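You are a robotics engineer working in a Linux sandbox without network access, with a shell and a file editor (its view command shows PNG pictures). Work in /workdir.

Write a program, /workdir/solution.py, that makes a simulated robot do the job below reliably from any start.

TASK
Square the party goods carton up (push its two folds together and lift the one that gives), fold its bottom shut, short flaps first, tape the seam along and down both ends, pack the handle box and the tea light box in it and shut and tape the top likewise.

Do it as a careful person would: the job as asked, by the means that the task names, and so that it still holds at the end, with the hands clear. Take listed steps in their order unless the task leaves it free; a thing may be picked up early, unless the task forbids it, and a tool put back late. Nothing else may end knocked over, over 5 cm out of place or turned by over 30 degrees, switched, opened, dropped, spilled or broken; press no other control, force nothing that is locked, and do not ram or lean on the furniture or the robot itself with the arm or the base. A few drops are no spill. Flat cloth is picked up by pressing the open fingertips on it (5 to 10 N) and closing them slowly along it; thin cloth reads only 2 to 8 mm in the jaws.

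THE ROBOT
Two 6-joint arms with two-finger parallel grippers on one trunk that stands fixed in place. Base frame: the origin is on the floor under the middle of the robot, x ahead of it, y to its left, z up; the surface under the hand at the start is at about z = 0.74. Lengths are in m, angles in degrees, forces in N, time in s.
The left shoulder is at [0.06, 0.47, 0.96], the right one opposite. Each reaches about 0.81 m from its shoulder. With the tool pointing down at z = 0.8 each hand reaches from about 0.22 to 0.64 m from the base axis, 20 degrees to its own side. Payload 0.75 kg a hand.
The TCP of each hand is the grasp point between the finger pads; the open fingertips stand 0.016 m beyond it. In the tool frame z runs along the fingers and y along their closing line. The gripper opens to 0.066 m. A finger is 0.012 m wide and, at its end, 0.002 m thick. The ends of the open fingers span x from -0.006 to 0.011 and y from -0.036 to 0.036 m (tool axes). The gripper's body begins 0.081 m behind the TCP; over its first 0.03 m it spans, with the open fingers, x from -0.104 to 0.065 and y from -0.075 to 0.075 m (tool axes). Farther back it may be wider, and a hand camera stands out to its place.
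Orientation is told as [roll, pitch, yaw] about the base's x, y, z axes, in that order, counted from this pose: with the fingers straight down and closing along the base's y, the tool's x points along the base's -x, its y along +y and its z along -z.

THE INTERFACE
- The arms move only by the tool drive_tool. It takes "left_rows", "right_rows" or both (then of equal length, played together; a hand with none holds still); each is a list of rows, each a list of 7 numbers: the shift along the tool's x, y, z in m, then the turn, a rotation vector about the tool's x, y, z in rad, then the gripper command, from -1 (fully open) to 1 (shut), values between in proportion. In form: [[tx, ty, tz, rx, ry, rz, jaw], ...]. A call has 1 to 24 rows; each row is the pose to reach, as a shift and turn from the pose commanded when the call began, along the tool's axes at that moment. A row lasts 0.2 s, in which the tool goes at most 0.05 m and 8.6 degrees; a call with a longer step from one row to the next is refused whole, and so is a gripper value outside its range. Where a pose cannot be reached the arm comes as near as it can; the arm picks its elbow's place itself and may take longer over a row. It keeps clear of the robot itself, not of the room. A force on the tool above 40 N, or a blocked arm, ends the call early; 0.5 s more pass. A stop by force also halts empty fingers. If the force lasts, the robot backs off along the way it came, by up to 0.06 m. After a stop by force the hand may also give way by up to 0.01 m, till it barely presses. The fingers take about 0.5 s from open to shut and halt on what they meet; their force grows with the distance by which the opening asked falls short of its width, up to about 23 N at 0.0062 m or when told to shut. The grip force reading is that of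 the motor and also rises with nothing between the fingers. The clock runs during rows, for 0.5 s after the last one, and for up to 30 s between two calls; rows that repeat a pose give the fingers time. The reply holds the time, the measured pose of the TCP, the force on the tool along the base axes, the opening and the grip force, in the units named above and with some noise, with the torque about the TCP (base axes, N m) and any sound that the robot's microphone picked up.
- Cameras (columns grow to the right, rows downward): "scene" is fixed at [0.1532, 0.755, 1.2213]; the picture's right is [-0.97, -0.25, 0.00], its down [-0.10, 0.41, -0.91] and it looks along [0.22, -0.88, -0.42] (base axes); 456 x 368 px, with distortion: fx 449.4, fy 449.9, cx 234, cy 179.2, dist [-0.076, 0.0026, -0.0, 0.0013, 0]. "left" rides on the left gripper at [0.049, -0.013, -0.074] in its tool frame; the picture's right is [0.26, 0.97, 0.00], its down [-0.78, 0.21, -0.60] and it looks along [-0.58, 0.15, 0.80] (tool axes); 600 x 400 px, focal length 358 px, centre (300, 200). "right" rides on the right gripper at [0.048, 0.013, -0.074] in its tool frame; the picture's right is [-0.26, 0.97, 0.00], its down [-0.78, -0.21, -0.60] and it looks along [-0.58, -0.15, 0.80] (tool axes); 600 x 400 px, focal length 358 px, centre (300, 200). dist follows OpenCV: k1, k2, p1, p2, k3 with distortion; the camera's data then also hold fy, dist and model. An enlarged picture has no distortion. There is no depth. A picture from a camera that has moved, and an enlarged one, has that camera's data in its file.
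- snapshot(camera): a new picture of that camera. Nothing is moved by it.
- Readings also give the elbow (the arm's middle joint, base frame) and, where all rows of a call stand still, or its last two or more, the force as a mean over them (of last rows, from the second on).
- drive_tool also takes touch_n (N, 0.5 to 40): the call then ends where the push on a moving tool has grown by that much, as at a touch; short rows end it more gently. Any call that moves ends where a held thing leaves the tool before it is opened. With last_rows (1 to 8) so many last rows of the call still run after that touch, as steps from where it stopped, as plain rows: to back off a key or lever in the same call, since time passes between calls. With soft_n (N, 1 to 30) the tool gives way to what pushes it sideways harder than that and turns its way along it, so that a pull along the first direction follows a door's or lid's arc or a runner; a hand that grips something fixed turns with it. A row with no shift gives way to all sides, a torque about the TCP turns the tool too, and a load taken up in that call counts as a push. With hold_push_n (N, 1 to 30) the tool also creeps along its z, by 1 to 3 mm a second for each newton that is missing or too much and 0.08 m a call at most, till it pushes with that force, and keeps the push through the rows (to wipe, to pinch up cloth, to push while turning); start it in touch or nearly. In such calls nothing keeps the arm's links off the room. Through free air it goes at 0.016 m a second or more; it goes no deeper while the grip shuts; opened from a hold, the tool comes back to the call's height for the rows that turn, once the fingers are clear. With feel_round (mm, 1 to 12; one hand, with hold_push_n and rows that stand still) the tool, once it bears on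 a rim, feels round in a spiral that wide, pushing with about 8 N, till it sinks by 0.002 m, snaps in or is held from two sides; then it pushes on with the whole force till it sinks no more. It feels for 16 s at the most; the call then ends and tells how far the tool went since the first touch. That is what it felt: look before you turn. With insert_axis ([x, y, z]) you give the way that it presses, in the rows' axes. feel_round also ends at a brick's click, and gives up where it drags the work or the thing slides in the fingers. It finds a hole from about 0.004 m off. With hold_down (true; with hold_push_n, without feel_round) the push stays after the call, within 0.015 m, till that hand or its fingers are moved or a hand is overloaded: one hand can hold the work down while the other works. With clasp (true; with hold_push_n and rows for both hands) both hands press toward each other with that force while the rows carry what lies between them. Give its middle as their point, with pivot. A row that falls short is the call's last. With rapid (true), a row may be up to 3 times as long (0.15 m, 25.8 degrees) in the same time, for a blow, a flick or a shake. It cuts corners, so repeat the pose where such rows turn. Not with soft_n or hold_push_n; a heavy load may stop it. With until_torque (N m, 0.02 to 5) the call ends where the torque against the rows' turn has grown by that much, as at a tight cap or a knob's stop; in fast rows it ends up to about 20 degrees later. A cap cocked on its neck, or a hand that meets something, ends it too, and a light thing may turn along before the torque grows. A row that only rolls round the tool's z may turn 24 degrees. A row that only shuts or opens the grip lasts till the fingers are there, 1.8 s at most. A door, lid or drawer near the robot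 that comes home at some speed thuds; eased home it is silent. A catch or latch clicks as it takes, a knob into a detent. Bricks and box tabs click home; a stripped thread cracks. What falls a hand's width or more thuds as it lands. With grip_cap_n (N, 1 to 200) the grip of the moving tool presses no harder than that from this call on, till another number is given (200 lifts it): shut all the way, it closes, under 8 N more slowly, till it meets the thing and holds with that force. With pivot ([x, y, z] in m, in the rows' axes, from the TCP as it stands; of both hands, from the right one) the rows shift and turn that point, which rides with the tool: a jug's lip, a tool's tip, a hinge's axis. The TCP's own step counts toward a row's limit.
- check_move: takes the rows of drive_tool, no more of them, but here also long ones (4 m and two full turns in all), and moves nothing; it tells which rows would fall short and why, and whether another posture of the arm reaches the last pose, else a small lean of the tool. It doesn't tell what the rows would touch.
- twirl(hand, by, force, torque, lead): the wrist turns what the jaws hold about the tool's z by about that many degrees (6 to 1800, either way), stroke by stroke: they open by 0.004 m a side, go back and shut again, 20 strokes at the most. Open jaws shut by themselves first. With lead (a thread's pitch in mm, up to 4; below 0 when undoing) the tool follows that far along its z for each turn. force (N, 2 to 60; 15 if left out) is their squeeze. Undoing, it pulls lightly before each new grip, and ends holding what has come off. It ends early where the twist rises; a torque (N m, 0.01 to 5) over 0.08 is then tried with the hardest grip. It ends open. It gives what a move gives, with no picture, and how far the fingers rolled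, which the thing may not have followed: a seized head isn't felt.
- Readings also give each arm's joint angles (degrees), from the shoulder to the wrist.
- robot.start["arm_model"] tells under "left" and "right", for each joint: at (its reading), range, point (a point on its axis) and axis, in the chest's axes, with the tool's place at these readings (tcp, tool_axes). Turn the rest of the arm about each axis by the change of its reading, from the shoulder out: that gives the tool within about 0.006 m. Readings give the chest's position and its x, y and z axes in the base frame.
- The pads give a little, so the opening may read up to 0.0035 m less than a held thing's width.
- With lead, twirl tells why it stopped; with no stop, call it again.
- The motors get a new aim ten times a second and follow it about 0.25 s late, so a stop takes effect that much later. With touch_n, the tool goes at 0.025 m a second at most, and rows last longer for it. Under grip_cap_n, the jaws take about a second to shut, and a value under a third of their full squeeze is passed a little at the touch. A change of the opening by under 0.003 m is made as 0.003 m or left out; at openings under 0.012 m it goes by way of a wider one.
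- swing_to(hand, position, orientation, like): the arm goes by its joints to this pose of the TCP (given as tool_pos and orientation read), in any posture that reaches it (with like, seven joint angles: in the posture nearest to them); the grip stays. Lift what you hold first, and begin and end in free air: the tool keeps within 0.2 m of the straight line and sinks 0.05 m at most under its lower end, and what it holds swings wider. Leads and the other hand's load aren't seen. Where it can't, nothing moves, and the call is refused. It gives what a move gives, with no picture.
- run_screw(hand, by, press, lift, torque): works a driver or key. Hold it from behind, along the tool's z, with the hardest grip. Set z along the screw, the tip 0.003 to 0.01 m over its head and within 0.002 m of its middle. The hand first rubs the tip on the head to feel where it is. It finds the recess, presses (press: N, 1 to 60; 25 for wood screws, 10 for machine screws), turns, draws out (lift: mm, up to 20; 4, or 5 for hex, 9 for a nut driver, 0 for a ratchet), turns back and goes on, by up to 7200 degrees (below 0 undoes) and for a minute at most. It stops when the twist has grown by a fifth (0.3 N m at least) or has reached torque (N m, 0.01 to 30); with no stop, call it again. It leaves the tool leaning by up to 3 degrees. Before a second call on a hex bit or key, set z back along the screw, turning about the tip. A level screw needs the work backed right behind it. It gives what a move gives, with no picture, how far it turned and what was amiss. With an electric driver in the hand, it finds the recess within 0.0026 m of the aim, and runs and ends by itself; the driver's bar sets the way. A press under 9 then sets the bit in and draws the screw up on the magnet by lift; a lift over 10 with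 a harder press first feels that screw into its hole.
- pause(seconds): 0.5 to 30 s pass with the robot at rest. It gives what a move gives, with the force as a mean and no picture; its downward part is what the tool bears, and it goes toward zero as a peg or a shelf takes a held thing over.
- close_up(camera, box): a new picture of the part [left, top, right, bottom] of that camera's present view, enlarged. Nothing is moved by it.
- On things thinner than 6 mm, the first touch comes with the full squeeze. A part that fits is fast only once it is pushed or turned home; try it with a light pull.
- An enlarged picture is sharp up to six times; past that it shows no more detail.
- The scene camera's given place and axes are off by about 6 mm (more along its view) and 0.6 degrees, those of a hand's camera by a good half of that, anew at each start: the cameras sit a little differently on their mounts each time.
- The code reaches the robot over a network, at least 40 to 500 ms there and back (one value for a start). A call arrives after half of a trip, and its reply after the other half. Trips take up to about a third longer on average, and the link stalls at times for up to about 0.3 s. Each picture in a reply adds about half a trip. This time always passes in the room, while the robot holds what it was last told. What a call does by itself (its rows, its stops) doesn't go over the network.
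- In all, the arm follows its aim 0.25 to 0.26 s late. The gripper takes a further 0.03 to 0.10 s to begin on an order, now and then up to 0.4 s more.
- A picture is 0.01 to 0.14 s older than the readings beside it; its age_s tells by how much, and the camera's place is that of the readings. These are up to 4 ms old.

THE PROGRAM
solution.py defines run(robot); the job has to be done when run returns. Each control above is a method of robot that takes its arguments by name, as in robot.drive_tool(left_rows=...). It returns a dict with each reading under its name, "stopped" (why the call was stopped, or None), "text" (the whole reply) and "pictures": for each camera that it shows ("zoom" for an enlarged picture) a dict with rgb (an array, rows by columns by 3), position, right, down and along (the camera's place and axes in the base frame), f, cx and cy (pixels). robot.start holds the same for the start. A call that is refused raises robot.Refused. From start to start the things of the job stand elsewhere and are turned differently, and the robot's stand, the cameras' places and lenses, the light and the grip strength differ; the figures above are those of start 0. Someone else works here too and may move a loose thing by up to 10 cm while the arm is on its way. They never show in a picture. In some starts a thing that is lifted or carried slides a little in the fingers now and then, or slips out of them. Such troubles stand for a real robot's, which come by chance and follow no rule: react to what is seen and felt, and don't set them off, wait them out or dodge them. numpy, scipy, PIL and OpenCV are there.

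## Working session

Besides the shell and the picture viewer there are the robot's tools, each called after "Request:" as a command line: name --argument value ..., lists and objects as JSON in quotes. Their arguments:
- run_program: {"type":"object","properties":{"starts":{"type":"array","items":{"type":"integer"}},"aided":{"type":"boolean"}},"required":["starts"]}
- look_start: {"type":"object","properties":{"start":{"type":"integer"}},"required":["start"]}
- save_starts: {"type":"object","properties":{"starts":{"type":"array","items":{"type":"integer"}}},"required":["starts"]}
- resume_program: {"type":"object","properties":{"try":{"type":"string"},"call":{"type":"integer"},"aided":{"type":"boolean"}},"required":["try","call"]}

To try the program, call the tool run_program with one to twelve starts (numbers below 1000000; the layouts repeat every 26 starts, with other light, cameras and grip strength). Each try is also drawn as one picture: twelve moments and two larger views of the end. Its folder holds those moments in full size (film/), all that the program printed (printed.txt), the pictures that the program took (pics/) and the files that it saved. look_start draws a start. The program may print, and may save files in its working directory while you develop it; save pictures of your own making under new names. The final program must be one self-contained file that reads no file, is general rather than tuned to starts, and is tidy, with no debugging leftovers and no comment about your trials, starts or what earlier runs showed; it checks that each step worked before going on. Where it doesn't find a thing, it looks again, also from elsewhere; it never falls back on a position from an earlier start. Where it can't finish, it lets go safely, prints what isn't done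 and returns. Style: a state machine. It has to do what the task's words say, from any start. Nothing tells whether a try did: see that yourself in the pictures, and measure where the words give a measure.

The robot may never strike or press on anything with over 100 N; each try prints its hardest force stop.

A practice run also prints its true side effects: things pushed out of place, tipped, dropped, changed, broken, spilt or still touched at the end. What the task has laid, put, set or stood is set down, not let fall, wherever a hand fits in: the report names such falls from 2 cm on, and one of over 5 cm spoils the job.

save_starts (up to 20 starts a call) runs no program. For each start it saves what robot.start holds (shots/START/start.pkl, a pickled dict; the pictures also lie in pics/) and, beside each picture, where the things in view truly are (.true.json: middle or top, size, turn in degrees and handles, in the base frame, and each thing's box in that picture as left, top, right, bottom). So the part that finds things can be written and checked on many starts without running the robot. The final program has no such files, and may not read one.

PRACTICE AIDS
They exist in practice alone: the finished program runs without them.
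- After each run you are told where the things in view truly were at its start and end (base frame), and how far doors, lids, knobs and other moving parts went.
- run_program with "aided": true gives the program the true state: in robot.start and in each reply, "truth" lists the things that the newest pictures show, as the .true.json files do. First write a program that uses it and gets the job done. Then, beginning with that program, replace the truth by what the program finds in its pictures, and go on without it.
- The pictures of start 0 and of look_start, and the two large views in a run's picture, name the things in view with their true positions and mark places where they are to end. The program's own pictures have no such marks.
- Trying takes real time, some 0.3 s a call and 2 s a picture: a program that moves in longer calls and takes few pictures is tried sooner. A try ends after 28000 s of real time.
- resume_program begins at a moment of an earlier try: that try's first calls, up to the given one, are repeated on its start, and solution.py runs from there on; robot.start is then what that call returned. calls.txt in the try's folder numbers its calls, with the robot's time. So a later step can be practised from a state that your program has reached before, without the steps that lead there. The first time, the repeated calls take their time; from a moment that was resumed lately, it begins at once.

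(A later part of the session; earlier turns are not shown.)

```bash
cd /workdir; cat src/f_job.py; cat src/zz_exp.py
```

```text
# ---------------------------------------------------------------------------- the job

WORK = {"bottom": Place(0.395, -0.045, 90), "top": Place(0.365, -0.045, 90)}
TAPING = {"bottom": Place(0.365, -0.125, 167), "top": Place(0.39, -0.11, 167)}
TURNED_OVER = Place(0.365, -0.125, 177)
GUN_AREA, BLANK_AREA, BOX_AREA = vec(0.47, -0.61, TABLE), vec(0.40, -0.22, TABLE), vec(0.45, 0.14, TABLE)
LOOKS = ((0, 0.56, vec(0, 0, 0)), (25, 0.6, vec(-0.02, 0.05, 0)), (-25, 0.52, vec(0.04, -0.05, 0)))
OPENINGS = (0.020, 0.0165, 0.0235)
STEPS = ("square the carton up", "fold the bottom shut", "tape the bottom", "pack the handle box",
         "pack the tea light box", "fold the top shut", "tape the top", "put the tape gun back")
MOST_VISITS, MOST_TROUBLES, MOST_PASSES = 9, 12, 3


class Job:
    """The state machine. Each state returns the name of the next one, or None at the end."""

    def __init__(self, robot):
        self.arms = Arms(robot)
        self.eyes = Eyes(self.arms)
        self.work = CartonWork(self.arms)
        self.box_work = BoxWork(self.arms, self.eyes)
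        self.gun_work = GunWork(self.arms, self.eyes)
        self.taping = None
        self.end = "bottom"
        self.carton = self.gun = self.gun_home = self.blank_goal = None
        self.boxes, self.parked = {}, set()
        self.done, self.visits = set(), Counter()
        self.state = self.failed = "survey"

    def run(self):
        while self.state:
            self.step()
        missing = [step for step in STEPS if step not in self.done]
        print("Not done: " + "; ".join(missing) if missing else "The carton is packed, shut and taped.")

    def step(self):
        state = self.state
        self.visits[self.end, state] += 1
        if self.visited(state) > (MOST_TROUBLES if state == "recover" else MOST_VISITS):
            self.state = "give_up"
            return
        try:
            self.state = getattr(self, state)()
        except Trouble as trouble:
            print(f"{state}: {trouble}")
            self.failed = self.failed if state == "recover" else state
            self.state = None if state == "give_up" else "recover"

    def visited(self, state):
        return self.visits[self.end, state]

    def to_pack(self):
        return [name for name in BOX_SIZES if "pack the " + name not in self.done]

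    # ------------------------------------------------------------------------ looking

    def see(self, target, find, hands=HANDS, azimuth=100):
        """Turns the hands' cameras on target and calls find; where that fails, looks from elsewhere."""
        for turn, distance, shift in LOOKS:
            self.arms.swing(**{hand: viewpoint(hand, target + shift, azimuth + turn, distance) for hand in hands})
            try:
                return find()
            except Unseen as unseen:
                last = unseen
        raise last

    def see_gun(self):
        self.gun = self.see(self.gun.point(-0.03, z=TABLE) if self.gun else GUN_AREA, self.eyes.gun, ("right",), -125)
        return self.gun

    def see_box(self, name):
        self.boxes.update(self.see(self.boxes[name].point(z=TABLE),
                                   lambda: self.eyes.boxes([name], ("left", "scene")), ("left",)))
        return self.boxes[name]

    def see_lying(self):
        target = self.carton.point(-0.05, z=TABLE + 0.04) if self.carton else BLANK_AREA
        self.carton, opening = self.see(target, lambda: self.eyes.lying(flat=not self.visited("square_up")))
        return opening

    def see_standing(self, *stages, hands=HANDS):
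        seen = self.see(self.carton.point(z=RIM[self.end] - 0.06),
                        lambda: self.eyes.standing(self.carton, self.end, stages, hands + ("scene",)), hands)
        self.carton = seen.place
        return seen

    # ------------------------------------------------------------------------ making ready

    def survey(self):
        self.gun_home = self.see_gun()
        self.blank_goal = Place(0.39, max(-0.09, self.gun.y + 0.503), 90)
        return "make_room"

    def make_room(self):
        """Moves each box that lies in the way, or where it cannot be taken for packing, to the left."""
        self.boxes = self.see(BOX_AREA, lambda: self.eyes.boxes(BOX_SIZES))
        for name in sorted(self.boxes, key=lambda name: self.boxes[name].x):
            room = self.outline(name)[:, 1].min() - self.blank_goal.y
            least, doubt = (0.235, 0) if name in self.parked else (0.26, DOUBT)
            if room < least or not packing_grasp(name, self.boxes[name], doubt):
                self.park(name)
                return "make_room"
        return "place_blank"

    def outline(self, name):
        return self.boxes[name].corners(*BOX_SIZES[name][:2])

    def park(self, name):
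        place, others = self.boxes[name], [self.outline(other) for other in self.to_pack() if other != name]
        slots = [Place(x, self.blank_goal.y + y, 0) for y in (0.305, 0.345, 0.385)
                 for x in (0.365, 0.55, 0.34, 0.58, 0.61, 0.46)]
        slots = [slot._replace(yaw=turn) for slot in slots for turn in (0, 180) if packing_grasp(name, slot, DOUBT)
                 and all(gap_between(slot.corners(*BOX_SIZES[name][:2]), other) > 0.03 for other in others)]
        for doubt, grasp in itertools.product((DOUBT, 0), ANY_GRASP):
            level = grasp._replace(roll=0)
            if can_grasp(name, place, grasp, doubt):
                for slot in (slot for slot in slots if can_grasp(name, slot, level)):
                    print("park", name, place, grasp, slot)
                    self.box_work.pick(name, place, grasp)
                    self.box_work.put(slot, level)
                    self.boxes[name] = slot
                    self.parked.add(name)
                    return
        raise Trouble(f"the {name} cannot be moved out of the way")

    def place_blank(self):
        """Slides the flat carton to where both hands reach its folds."""
        goal = self.blank_goal
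        if self.see_lying() > 45:
            return "stand_up"
        if self.carton.distance(goal) < 0.02 and abs(self.carton.yaw - goal.yaw) < 7:
            return "square_up"
        if self.work.drag(self.carton, goal, {"left": 0.07, "right": -0.2}):
            self.carton = goal
            return "place_blank"
        nearer = Place(min(self.carton.x, goal.x), goal.y, self.carton.yaw)
        if self.work.drag(self.carton, nearer, {"right": BLANK_MIDDLE}):
            self.carton = nearer
            return "place_blank"
        raise Trouble("the flat carton is out of reach")

    # ------------------------------------------------------------------------ shaping the carton

    def square_up(self):
        self.work.raise_fold(self.carton, OPENINGS[(self.visited("square_up") - 1) % len(OPENINGS)])
        return "stand_up"

    def stand_up(self):
        """Rolls the opened carton off its side, so that it stands with its bottom up."""
        opening = self.see_lying()
        if opening < 45:
            return "place_blank"
        self.done.add("square the carton up")
        middle = Place(*self.carton.point(-HALF_WIDTH * cosd(opening))[:2], self.carton.yaw)
        self.work.roll(middle, WORK["bottom"], STAND_UP)
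        self.carton = WORK["bottom"]
        return "check_standing"

    def check_standing(self):
        stands = self.see(self.carton.point(z=TABLE + 0.1), lambda: self.eyes.stands(self.carton))
        return "loosen_flaps" if stands else "stand_up"

    def loosen_flaps(self):
        """Gets the carton square, to where both hands work on it, and its short flaps past their first resistance."""
        seen, goal = self.see_standing(UPRIGHT), WORK[self.end]
        ready = abs(seen.skew) < 3.5 and seen.place.distance(goal) < 0.025 and abs(seen.place.yaw - goal.yaw) < 8
        if self.visited("loosen_flaps") > (1 if ready else MOST_PASSES):
            return "fold_short_flaps"
        self.work.loosen_short_flaps(seen.place, goal, RIM[self.end])
        self.carton = goal
        return "loosen_flaps"

    def fold_short_flaps(self):
        """Folds the short flaps in till they stay below the rim by themselves."""
        folded = min(self.see_standing(UPRIGHT, BROKEN, CREASED).short_flaps)
        if folded > 75:
            return "turn_for_taping"
        fold = self.work.break_short_flaps if folded < 22 else self.work.crease_short_flaps
        fold(self.carton, RIM[self.end])
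        return "fold_short_flaps"

    def steer_to(self, goal, stage):
        """Takes the carton to goal; tells whether it was there already."""
        carton = self.see_standing(stage).place
        if carton.distance(goal) < 0.015 and abs(carton.yaw - goal.yaw) < 6:
            return True
        self.work.steer(carton, goal, RIM[self.end])
        self.carton = goal
        return False

    def turn_for_taping(self):
        return "fold_long_flaps" if self.steer_to(TAPING[self.end], CREASED) else "turn_for_taping"

    def fold_long_flaps(self):
        if self.visited("fold_long_flaps") > 1:
            self.see_standing(CREASED, SPRUNG)
        self.work.shut_long_flaps(self.carton, RIM[self.end])
        if min(self.see_standing(CLOSED, SPRUNG, hands=("right",)).long_flaps) < 70:
            raise Trouble("a long flap has escaped the hand")
        self.done.add(f"fold the {self.end} shut")
        return "take_gun"

    # ------------------------------------------------------------------------ taping

    def take_gun(self):
        """The gun's home is where it was found, or where someone else has since moved it."""
        self.gun = self.gun_work.take(self.see_gun())
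        if self.taping is None or ("put the tape gun back" in self.done and self.gun.distance(self.gun_home) > 0.05):
            self.gun_home = self.gun
        self.done.discard("put the tape gun back")
        if self.taping is None or self.taping.end != self.end:
            self.taping = Taping(self.arms, self.eyes, self.carton, self.end)
        self.gun_work.carry_out()
        return "tape_far_end"

    def tape_far_end(self):
        """Tapes up the far wall and on to the seam, till the tape holds the flaps for the left hand."""
        taping = self.taping
        taping.line_up(self.carton)
        self.carton = taping.carton
        taping.wall("far", taping.up_far_wall)
        taping.over_far_edge()
        if not taping.rips["top"]:
            raise Trouble("the tape has not stuck on the seam")
        return "tape_seam"

    def tape_seam(self):
        self.work.lift_left()
        self.work.watch_from_left(self.carton, TOP[self.end])
        self.taping.watch()
        self.taping.roll_to(0.025, watched=True)
        self.work.steady(self.carton, TOP[self.end])
        self.taping.roll_to(0.085)
        return "tape_near_end"

    def tape_near_end(self):
        self.taping.off_near_edge()
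        self.taping.wall("near", self.taping.down_near_wall)
        self.taping.cut()
        return "check_tape"

    def check_tape(self):
        """The seam has to look taped, and the tape must have been heard to stick on both walls."""
        self.work.lift_left()
        self.work.watch_from_left(self.carton, TOP[self.end])
        self.carton, bare = self.eyes.bare_seam(self.carton, self.end)
        print("rips", dict(self.taping.rips))
        if bare < 0.008 and min(self.taping.rips["far"], self.taping.rips["near"]) >= 2:
            self.done.add(f"tape the {self.end}")
        elif self.visited("check_tape") < MOST_PASSES:
            return "hold_seam"
        return "return_gun"

    def hold_seam(self):
        """Puts the left hand back astride the seam for another run of the gun."""
        self.arms.move(right=SKEWED, step=0.025, turn=5)
        self.see_standing(CLOSED, hands=("left",))
        self.work.hold_seam(self.carton, TOP[self.end])
        return "tape_far_end"

    def return_gun(self):
        self.gun_work.carry_back()
        self.gun_work.put_back(self.gun_home, self.taping.roller)
        self.gun = self.gun_home
        return "check_gun_home"

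    def check_gun_home(self):
        gun = self.see_gun()
        if gun.distance(self.gun_home) < 0.04 and abs(gun.yaw - self.gun_home.yaw) < 22:
            self.done.add("put the tape gun back")
        elif self.visited("check_gun_home") < MOST_PASSES:
            self.gun_work.slide(gun, self.gun_home)
            return "check_gun_home"
        return "turn_over" if self.end == "bottom" else "finish"

    # ------------------------------------------------------------------------ packing

    def turn_over(self):
        self.work.roll(self.see_standing(CLOSED, SPRUNG).place, TURNED_OVER, TURN_OVER)
        self.carton, self.end = TURNED_OVER, "top"
        return "turn_back"

    def turn_back(self):
        return "pack" if self.steer_to(WORK["top"], UPRIGHT) else "turn_back"

    def pack(self):
        name = self.to_pack()[0]
        carton, place = self.see_standing(UPRIGHT).place, self.see_box(name)
        grasp = packing_grasp(name, place, DOUBT) or packing_grasp(name, place)
        if not grasp:
            self.park(name)
            return "pack"
        self.box_work.pick(name, place, grasp)
        self.box_work.pack(carton, 20 if len(self.to_pack()) == 2 else -15)
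        return "check_packed"

    def check_packed(self):
        name = self.to_pack()[0]
        self.box_work.look_into(self.carton)
        if self.eyes.packed(name, self.carton):
            self.done.add("pack the " + name)
        return "pack" if self.to_pack() else "loosen_flaps"

    def finish(self):
        if min(self.see_standing(CLOSED, SPRUNG).long_flaps) < 70:
            self.done -= {"fold the top shut", "tape the top"}
        return None

    # ------------------------------------------------------------------------ when something goes wrong

    def recover(self):
        """Frees the hands and names the state that takes the failed one up again."""
        self.box_work.set_down()
        if self.failed not in GUN_STATES:
            self.arms.retreat()
            return RESUMING.get(self.failed, self.failed)
        taped = self.taping is not None and self.taping.end == self.end and self.taping.rips["top"] > 0
        if self.failed == "take_gun" or not holds_gun(self.arms):
            self.gun_work.lay_down()
            self.arms.retreat(("right",))
            return "check_gun_home" if self.failed == "return_gun" else "take_gun"
        if self.failed == "return_gun":
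            return "return_gun"
        self.taping.withdraw()
        if self.failed == "tape_far_end" or not taped:
            return "tape_far_end"
        self.work.lift_left()
        return "hold_seam"

    def give_up(self):
        self.box_work.set_down()
        if holds_gun(self.arms) and self.taping:
            self.taping.withdraw()
            self.return_gun()
        self.arms.retreat()
        return None


GUN_STATES = ("take_gun", "tape_far_end", "tape_seam", "tape_near_end", "check_tape", "hold_seam", "return_gun")
RESUMING = {"square_up": "place_blank", "stand_up": "check_standing", "pack": "check_packed"}


def run(robot):
    Job(robot).run()


def experiment(job):
    arms, work = job.arms, job.work
    carton, rim = job.see_standing(UPRIGHT).place, RIM_INVERTED
    goal = WORK["bottom"]

    def cage(hand, place, angle, rise=0.0, jaw=None):
        wall = Place(place.x, place.y, place.yaw + 90 - 90 * SIDE[hand])
        lean = angle / 3
        opening = 0.027 * sind(angle + lean) + 0.004 * (angle > 0)
        axes = rot_z(wall.yaw) @ rot_y(lean) @ leaning(90 * SIDE[hand], 15)
        point = wall.point(0.122 - 0.058 * sind(angle) - opening / 2 * cosd(lean), -0.01 * SIDE[hand], rim + 0.058 * cosd(angle) + opening / 2 * sind(lean) + rise)
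        return tip_at(point, axes, jaw if jaw is not None else (SHUT if DEV["exp"] == 1 else jaw_for(opening)))

    over = {hand: shifted(cage(hand, carton, 0, 0.06, OPEN), 0 * UP) for hand in HANDS}
    arms.swing(**over)
    trims = arms.settle(**over)
    arms.both(lambda hand: shifted(cage(hand, carton, 0, 0, OPEN), trims[hand]), step=0.02)
    arms.both(lambda hand: arms.command[hand]._replace(jaw=SHUT), hold=4, grip_cap_n=200)
    arms.both(lambda hand: [shifted(cage(hand, carton.toward(goal, share), 0, 0.002, SHUT), trims[hand]) for share in np.linspace(0, 1, 5)], step=0.012, turn=4)
    if DEV["exp"] == 1:
        arms.both(lambda hand: arms.command[hand], grip_cap_n=8)
    for angle in range(8, 75, 8):
        arms.both(lambda hand: shifted(cage(hand, goal, angle), trims[hand]), step=0.005, hold=0)
    arms.both(lambda hand: shifted(cage(hand, goal, 45, 0.07, OPEN), trims[hand]), step=0.02, grip_cap_n=200)
    job.see_standing(BROKEN)
```

```bash
cd /workdir; cat src/d_boxes.py; cat src/z_dev.py; cat build.py
```

```text
# ---------------------------------------------------------------------------- handling the boxes

Grasp = namedtuple("Grasp", "flip pitch roll offset")
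PACKING_PITCH, DOUBT = 18, 0.012
ANY_GRASP = sorted((Grasp(*choice) for choice in itertools.product(
    (0, 180), (0, 10, 20, 30, 40, -10, -20, -30, -40), (0, 10, -10, 20, -20), (0, 0.02, -0.02, 0.04, -0.04))),
    key=lambda grasp: abs(grasp.pitch - 10) + 3 * abs(grasp.roll) + 700 * abs(grasp.offset))
PACKING_GRASPS = [Grasp(flip, PACKING_PITCH, 0, 0) for flip in (0, 180)]


def grasp_pose(name, place, grasp, rise=0.0, jaw=OPEN):
    axes = rot_z(place.yaw + grasp.flip) @ rot_x(grasp.roll) @ rot_y(-grasp.pitch) @ TOOL_DOWN
    point = place.point(grasp.offset, 0, TABLE + BOX_SIZES[name][2] - 0.01)
    return Pose(point + rise * rot_z(place.yaw + grasp.flip) @ rot_x(grasp.roll) @ UP, axes, jaw)


def clear_of_robot(pose):
    """Whether the gripper's body stays off the plate that the robot stands on."""
    body = pose.p + np.array(list(itertools.product((-0.104, 0.065), (-0.075, 0.075), (-0.081, -0.111)))) @ pose.R.T
    return not np.any((body[:, 0] < 0.18) & (body[:, 2] < 0.84))


def can_grasp(name, place, grasp, doubt=0.0):
    """Whether the left hand can take the box, even if it lies by doubt off its place and is turned a little."""
    offsets = [(0, 0, 0)] + [doubt * vec(*heading(angle)[:2], turn) for angle in range(0, 360, 90)
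                             for turn in (-300, 300) if doubt]
    paths = ([grasp_pose(name, Place(*(vec(*place) + offset)), grasp, rise) for rise in (0.1, 0)] for offset in offsets)
    return all(within_reach("left", *path) and clear_of_robot(path[-1]) for path in paths)


def packing_grasp(name, place, doubt=0.0):
    return next((grasp for grasp in PACKING_GRASPS if can_grasp(name, place, grasp, doubt)), None)


def gap_between(outline, other):
    """The clear distance between two rectangles, below zero where they overlap."""
    gaps = []
    for one, two in ((outline, other), (other, outline)):
        for corner, neighbour in zip(one, np.roll(one, 1, axis=0)):
            gaps.append(((two - corner) @ unit(corner - neighbour)).min())
    return max(gaps)


class BoxWork:
    """The moves that the left hand makes with the boxes."""

    def __init__(self, arms, eyes):
        self.arms, self.eyes = arms, eyes
        self.name = self.taken_from = self.height = None

    def pick(self, name, place, grasp):
        """Takes a box, looking again on the way down, and notes the height that the hand reads at the grip."""
        arms = self.arms
        arms.swing(left=grasp_pose(name, place, grasp, 0.12))
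        for rise in (0.12, 0.04):
            for _ in range(3):
                arms.move(left=grasp_pose(name, place, grasp, rise))
                trim = arms.settle(left=grasp_pose(name, place, grasp, rise))["left"]
                before, place = place, self.eyes.box_below(name, place)
                if posture("left", grasp_pose(name, place, grasp)) is None:
                    raise Trouble(f"the {name} has moved out of reach")
                if before.distance(place) < 0.015:
                    break
        for rise in (0.03, 0):
            arms.move(left=shifted(grasp_pose(name, place, grasp, rise), trim), step=0.012)
            if rise:
                trim = arms.settle(left=grasp_pose(name, place, grasp, rise))["left"]
        if arms.pose("left").p[2] > grasp_pose(name, place, grasp).p[2] + 0.012:
            raise Trouble(f"a finger has landed on the {name}")
        arms.grip("left", SHUT, hold=5, grip_cap_n=14)
        self.name, self.taken_from, self.height = name, (place, grasp), arms.pose("left").p[2]
        arms.move(left=shifted(grasp_pose(name, place, grasp, 0.1, SHUT), trim), step=0.02)
        self.check_grip()

    def holds(self):
        return self.name is not None and 0.03 < self.arms.width("left") < BOX_SIZES[self.name][1] + 0.006

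    def check_grip(self):
        if not self.holds():
            raise Dropped(f"the {self.name} is not in the hand")

    def release(self):
        self.arms.grip("left", OPEN)
        self.name = None

    def put(self, place, grasp):
        """Sets the held box down on the table."""
        arms, name = self.arms, self.name
        arms.swing(left=grasp_pose(name, place, grasp, 0.1, SHUT), step=0.025, turn=6)
        arms.move(left=grasp_pose(name, place, grasp, 0.025, SHUT), step=0.02)
        self.check_grip()
        arms.move(left=shifted(arms.command["left"], (self.height - 0.005 - arms.pose("left").p[2]) * UP), step=0.008)
        self.release()
        arms.move(left=grasp_pose(name, place, grasp, 0.12), step=0.025)

    def set_down(self):
        """Puts a box that is still in the hand back where it was taken."""
        if self.holds():
            place, grasp = self.taken_from
            hand = self.arms.pose("left", SHUT)
            if hand.p[1] < place.y - 0.05:
                hand = shifted(hand, max(0, RIM_UPRIGHT + FLAP + 0.06 - hand.p[2]) * UP)
                self.arms.move(left=[hand, shifted(hand, vec(0, place.y - hand.p[1], 0))], step=0.02)
            self.put(place, grasp)
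        self.name = None

    def pack(self, carton, lean):
        """Lowers the held box into the carton, leaning the hand so that the box goes to one side."""
        arms = self.arms
        floor = self.height + 2 * BOARD + BOX_SIZES[self.name][1] / 2 * abs(sind(lean))

        def at(z, lean, jaw=SHUT):
            axes = rot_z(carton.yaw + 180) @ rot_x(lean) @ rot_y(-PACKING_PITCH) @ TOOL_DOWN
            point = carton.point(0.018) + 0.09 * axes[:, 2]
            return Pose(vec(point[0], point[1], z), axes, jaw)

        over = at(RIM_UPRIGHT + FLAP + 0.06, 12)
        arms.swing(left=shifted(over, 0.29 * heading(carton.yaw)), step=0.025, turn=6)
        arms.move(left=over, step=0.025)
        trim = arms.settle(left=over)["left"]
        self.check_grip()
        arms.move(left=[shifted(at(floor + 0.16, 12), trim), shifted(at(floor + 0.11, lean), trim)], step=0.02)
        trim = arms.settle(left=at(floor + 0.11, lean))["left"]
        arms.move(left=shifted(at(floor + 0.03, lean), trim), step=0.015)
        arms.move(left=shifted(arms.command["left"], (floor - 0.008 - arms.pose("left").p[2]) * UP), step=0.008)
        print("pack", self.name, arms.pose("left").p[2] - floor, carton.local(arms.pose("left").p))
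        self.release()
        arms.move(left=shifted(at(floor + 0.11, lean, OPEN), trim), step=0.015, hold=0)
        arms.move(left=[at(floor + 0.16, 12, OPEN), over._replace(jaw=OPEN)], step=0.025)

    def look_into(self, carton):
        sight, camera = unit(vec(-0.47, 0.12, 0.88)), vec(0.049, -0.013, -0.074)
        axes = leaning(carton.yaw, 32, 180)
        self.arms.swing(left=Pose(carton.point(z=TABLE) - axes @ (0.4 * sight + camera), axes, OPEN))


# ---------------------------------------------------------------------------- DEV ONLY
import pickle, os, traceback
np.set_printoptions(precision=4, suppress=True, linewidth=170)
SEEN = dict(truth={}, fresh=[], pictures={}, fits=[])
mm = lambda v: "(" + " ".join("%.0f" % (x * 1e3) for x in v) + ")"
show = lambda p: "(%.0f %.0f %.1f)" % (p[0] * 1e3, p[1] * 1e3, p[2])


def off(p, t, period=360):
    return "" if t is None else "err(%.0f %.0f %.1f)" % ((p[0] - t[0]) * 1e3, (p[1] - t[1]) * 1e3, wrap(p[2] - t[2], period))


def true_middle():
    t = SEEN["truth"]
    if "carton" not in SEEN["fresh"] or "carton back wall" not in SEEN["fresh"]:
        return Place(*t["carton inside top"]["centre"][:2], t["carton inside top"]["yaw"]) if "carton inside top" in SEEN["fresh"] else None
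    c = (vec(*t["carton"]["centre"]) + vec(*t["carton back wall"]["centre"])) / 2
    return Place(c[0], c[1], t["carton"]["yaw"])


def true_roller(hand):
    g = SEEN["truth"]["blue tape gun"]
    h = vec(*g["handles"][0]); d = unit(vec(*g["centre"]) - h)
    y = -unit(hand.R[:, 1] - d * (hand.R[:, 1] @ d)); a = math.degrees(math.atan2(0.017, 0.0935))
    return h + 0.235 * (d * cosd(a) - y * sind(a)) - 0.0335 * (y * cosd(a) + d * sind(a))


def describe(kind, result, args, arms):
    t = {k: v for k, v in SEEN["truth"].items() if k in SEEN["fresh"]}
    flaps = " ".join("".join(w[0] for w in k.split()[1:]) + "=%.0f" % v["now"] for k, v in sorted(t.items()) if "now" in v and "carton" in k and abs(v["now"]) > 1.5 and ("wall" not in k or "left" in k))
    thing = lambda n, add=0: (*t[n]["centre"][:2], t[n]["yaw"] + add) if n in t else None
    if kind.startswith("gun"):
        g = t.get("blue tape gun")
        return show(result) + off(result, g and (*Place(*g["handles"][0][:2], g["yaw"]).point(0.13, 0.0265)[:2], g["yaw"]))
    if kind == "boxes": return " ".join(n[0] + show(p) + off(p, thing(n), 180) for n, p in result.items())
    if kind == "box_below": return args[0][0] + show(result) + off(result, thing(args[0]), 180)
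    if kind == "lying": return show(result[0]) + off(result[0], thing("carton", 180)) + " open %.0f " % result[1] + flaps
    if kind == "standing": return show(result.place) + off(result.place, true_middle(), 180) + " skew %.0f short %s long %s | " % (result.skew, result.short_flaps.round(), result.long_flaps.round()) + flaps
    if kind == "roller":
        c, r = result; tc = true_middle(); hand = arms.pose("right")
        text = show(c) + off(c, tc, 180) + " at " + mm(c.local(r)) + " hand " + mm((r - hand.p) @ hand.R)
        if tc and "blue tape gun" in t: text += " err " + mm(c.local(r) - tc._replace(yaw=c.yaw + wrap(tc.yaw - c.yaw, 180)).local(true_roller(hand)))
        return text
    if kind == "roller_on_top":
        tc = true_middle()
        return mm(result) + (" true " + mm(tc._replace(yaw=args[0].yaw + wrap(tc.yaw - args[0].yaw, 180)).local(true_roller(arms.pose("right")))[:2]) if tc and "blue tape gun" in t else "")
    return str(result)


def logged(kind):
    plain_method = getattr(Eyes, kind)
    def method(self, *args, **options):
        SEEN.update(fresh=[], pictures={}, fits=[]); mounts = copy.deepcopy(self.mounts); text = "UNSEEN"
        try:
            result = plain_method(self, *args, **options)
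            try: text = describe(kind, result, args, self.arms)
            except Exception as e: text = repr(e)
            return result
        finally:
            print("   [%d] %s %s sup %s" % (self.arms.count, kind, text, " ".join(SEEN["fits"])))
            pickle.dump(dict(kind=kind, call=self.arms.count, pictures=SEEN["pictures"], truth=SEEN["truth"], fresh=SEEN["fresh"], mounts=mounts,
                             hands={h: tuple(self.arms.pose(h, self.arms.width(h))) for h in HANDS}, args=[plain(a) for a in args], options=options),
                        open("look_%03d_%s.pkl" % (self.arms.count, kind), "wb"))
    setattr(Eyes, kind, method)
for kind in [k for k in vars(Eyes) if not k.startswith("_") and k not in ("look", "hand_view", "locate", "shut", "fit_lying", "fit_standing")]: logged(kind)
_fit = fit
def fit(model, views, start, slack, **options):
    found = _fit(model, views, start, slack, **options)
    if slack[0] > 1e-5: SEEN["fits"].append("%.2f" % found.support)
    return found


_call = Arms.call
Arms.count = 0
def _counted(self, tool, **arguments):
    self.count += 1
    reply = _call(self, tool, **arguments)
    if tool == "snapshot":
        SEEN["pictures"][arguments["camera"]] = reply["pictures"][arguments["camera"]]
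        for thing in reply.get("truth") or []:
            name = thing["name"].replace("party goods ", "")
            SEEN["truth"][name] = thing; SEEN["fresh"].append(name)
    return reply
Arms.call = _counted
def spy(arms, camera=None):
    if not (camera or DEV.get("spy")): return ""
    t = {x["name"].replace("party goods ", ""): x for x in arms.call("snapshot", camera=camera or DEV["spy"]).get("truth") or []}
    if "carton" not in t or "carton back wall" not in t: return str([(k, v["now"]) for k, v in t.items() if "wall" in k])
    c = (vec(*t["carton"]["centre"]) + vec(*t["carton back wall"]["centre"])) / 2
    return "C %s %s %s lw %s" % (np.round(c * 1e3).astype(int), t["carton"]["yaw"], t["carton"].get("tilt"), [t.get("carton " + k, {}).get("now") for k in ("left wall", "left bottom flap", "right bottom flap", "left top flap")])
_drive = Arms.drive
def _traced(self, rows, options):
    try:
        _drive(self, rows, options)
    finally:
        where = [f for f in traceback.extract_stack() if f.filename.endswith("solution.py") and f.name not in ("run", "drive", "move", "_traced", "both", "swing", "settle", "grip", "go", "_go", "press")][-1]
        f = lambda v, k=1: "(" + " ".join("%.0f" % (x * k) for x in v) + ")"
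        heard = " ".join(line[6:] for line in self.readings["text"].splitlines() if line.startswith("heard"))
        with open("trace.txt", "a") as out:
            print("[%d] %s:%d" % (self.count, where.name, where.lineno), *["%s %s d%s F%s w%.0f" % (h[0], f(self.tip(h), 1e3), f(self.tip(h) - rows[h][-1].p - rows[h][-1].R @ TIP, 1e3), f(self.readings[h + "_wrist_force"]), self.width(h) * 1e3) for h in rows], self.readings["stopped"] or "", heard, spy(self), file=out)
Arms.drive = _traced
_plain_go = Taping.go
def _go(self, along, z, lean):
    torque = _plain_go(self, along, z, lean); arms = self.arms; hand = arms.pose("right"); carton = self.carton
    heard = " ".join(line[6:] for line in arms.readings["text"].splitlines() if line.startswith("heard")); true = ""
    if DEV.get("roller"):
        SEEN["fresh"] = []; arms.call("snapshot", camera="right"); arms.call("snapshot", camera=DEV["roller"])
        if true_middle(): SEEN["middle"] = true_middle()._replace(yaw=carton.yaw + wrap(true_middle().yaw - carton.yaw, 180))
        carton = SEEN.get("middle", carton)
        g = SEEN["truth"]["blue tape gun"]; d = carton.local(vec(*g["handles"][0])) - carton.local(true_roller(hand))
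        true = "true" + "*" * ("middle" in SEEN) + mm(carton.local(true_roller(hand) - TOP[self.end] * UP)) + " lean %.0f" % math.degrees(math.atan2(d[0], d[2])) + " C" + show(carton) + " F" + mm(arms.force("right") @ rot_z(carton.yaw) / 1e3)
    print("[%d]" % arms.count, mm((along, z, lean / 1e3)), "side %.0f" % (self.trim[1] * 1e3), "read", mm(self.read()), "est", mm(self.where()), true, "T%.2f" % torque, "w%.1f" % (arms.width("right") * 1e3), heard, file=open("tape.txt", "a"))
    return torque
Taping.go = _go


def plain(v):
    if isinstance(v, (Place, Pose, Grasp)): return ("@", type(v).__name__, tuple(v))
    if isinstance(v, Taping): return ("#", data(v))
    if type(v) is dict: return {k: plain(x) for k, x in v.items()}
    if type(v) is tuple: return tuple(plain(x) for x in v)
    return v


def unplain(v, job=None):
    if isinstance(v, tuple) and v and isinstance(v[0], str) and v[0] == "@": return globals()[v[1]](*v[2])
    if isinstance(v, tuple) and v and isinstance(v[0], str) and v[0] == "#":
        t = Taping(job.arms, job.eyes, None, None); vars(t).update(unplain(v[1])); return t
    if type(v) is dict: return {k: unplain(x, job) for k, x in v.items()}
    if type(v) is tuple: return tuple(unplain(x, job) for x in v)
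    return v


def data(o):
    return {k: plain(v) for k, v in vars(o).items() if k not in ("robot", "readings", "arms", "eyes", "work", "box_work", "gun_work")}


_init = Trouble.__init__
def _where(self, *args):
    _init(self, *args)
    if not isinstance(self, Unseen): print("   !!", args, [(f.name, f.lineno) for f in traceback.extract_stack() if f.filename.endswith("solution.py") and not f.name.startswith("_") and f.name not in ("run", "step", "move", "both")])
Trouble.__init__ = _where
_print = print
def print(*args, **options):
    """Everything goes to log.txt; the reply gets only states and troubles."""
    if "file" in options: return _print(*args, **options)
    with open("log.txt", "a") as out: _print(*args, file=out)
    if DEV.get("loud") or not str(args[0]).startswith((" ", "==", "span", "flap", "gave", "park")): _print(*args)


def run(robot):
    job = Job(robot)
    parts = dict(job=job, arms=job.arms, eyes=job.eyes, gun=job.gun_work, box=job.box_work)
    if DEV.get("resume"):
        import glob
        saved = pickle.load(open(glob.glob("/workdir/runs/%s*/at_%03d_*.pkl" % DEV["resume"])[0], "rb"))
        for k, o in parts.items(): vars(o).update(unplain(saved.get(k, {}), job))
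        job.state = DEV.get("state", saved["state"]); vars(job).pop("to_pack", None); job.done |= set(DEV.get("done", ()))
        job.arms.call("pause", seconds=0.5)
    if DEV.get("exp"):
        return experiment(job)
    count = troubles = 0
    while job.state and count < DEV.get("states", 150):
        count += 1
        print("== [%d] %s %s t=%.0f" % (job.arms.count, job.end, job.state, job.arms.readings["time_s"]))
        pickle.dump(dict(state=job.state, **{k: data(o) for k, o in parts.items()}), open("at_%03d_%s.pkl" % (job.arms.count, job.state), "wb"))
        if job.state == DEV.get("until") and count > 1: break
        if job.state == "recover":
            for h in HANDS: print("  ", h, job.arms.pose(h).p, job.arms.readings[h + "_joint angles"], job.arms.readings[h + "_wrist_force"], job.arms.width(h))
            troubles += 1
            if troubles > DEV.get("troubles", 2): break
        job.step()
    print("END", job.end, job.state, [step for step in STEPS if step not in job.done])
"""python3 build.py [final] [k=v ...]"""
import sys,glob
args=sys.argv[1:]
parts=sorted(glob.glob('/workdir/src/[a-y]_*.py'))
s=''.join(open(p).read() for p in parts)
if 'final' not in args:
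    dev={a.split('=')[0]:eval(a.split('=',1)[1]) for a in args}
    s+='\n\nDEV = %r\n'%dev+open('/workdir/src/z_dev.py').read()
    if dev.get('exp'): s+=open('/workdir/src/zz_exp.py').read()
open('/workdir/solution.py','w').write(s)
```

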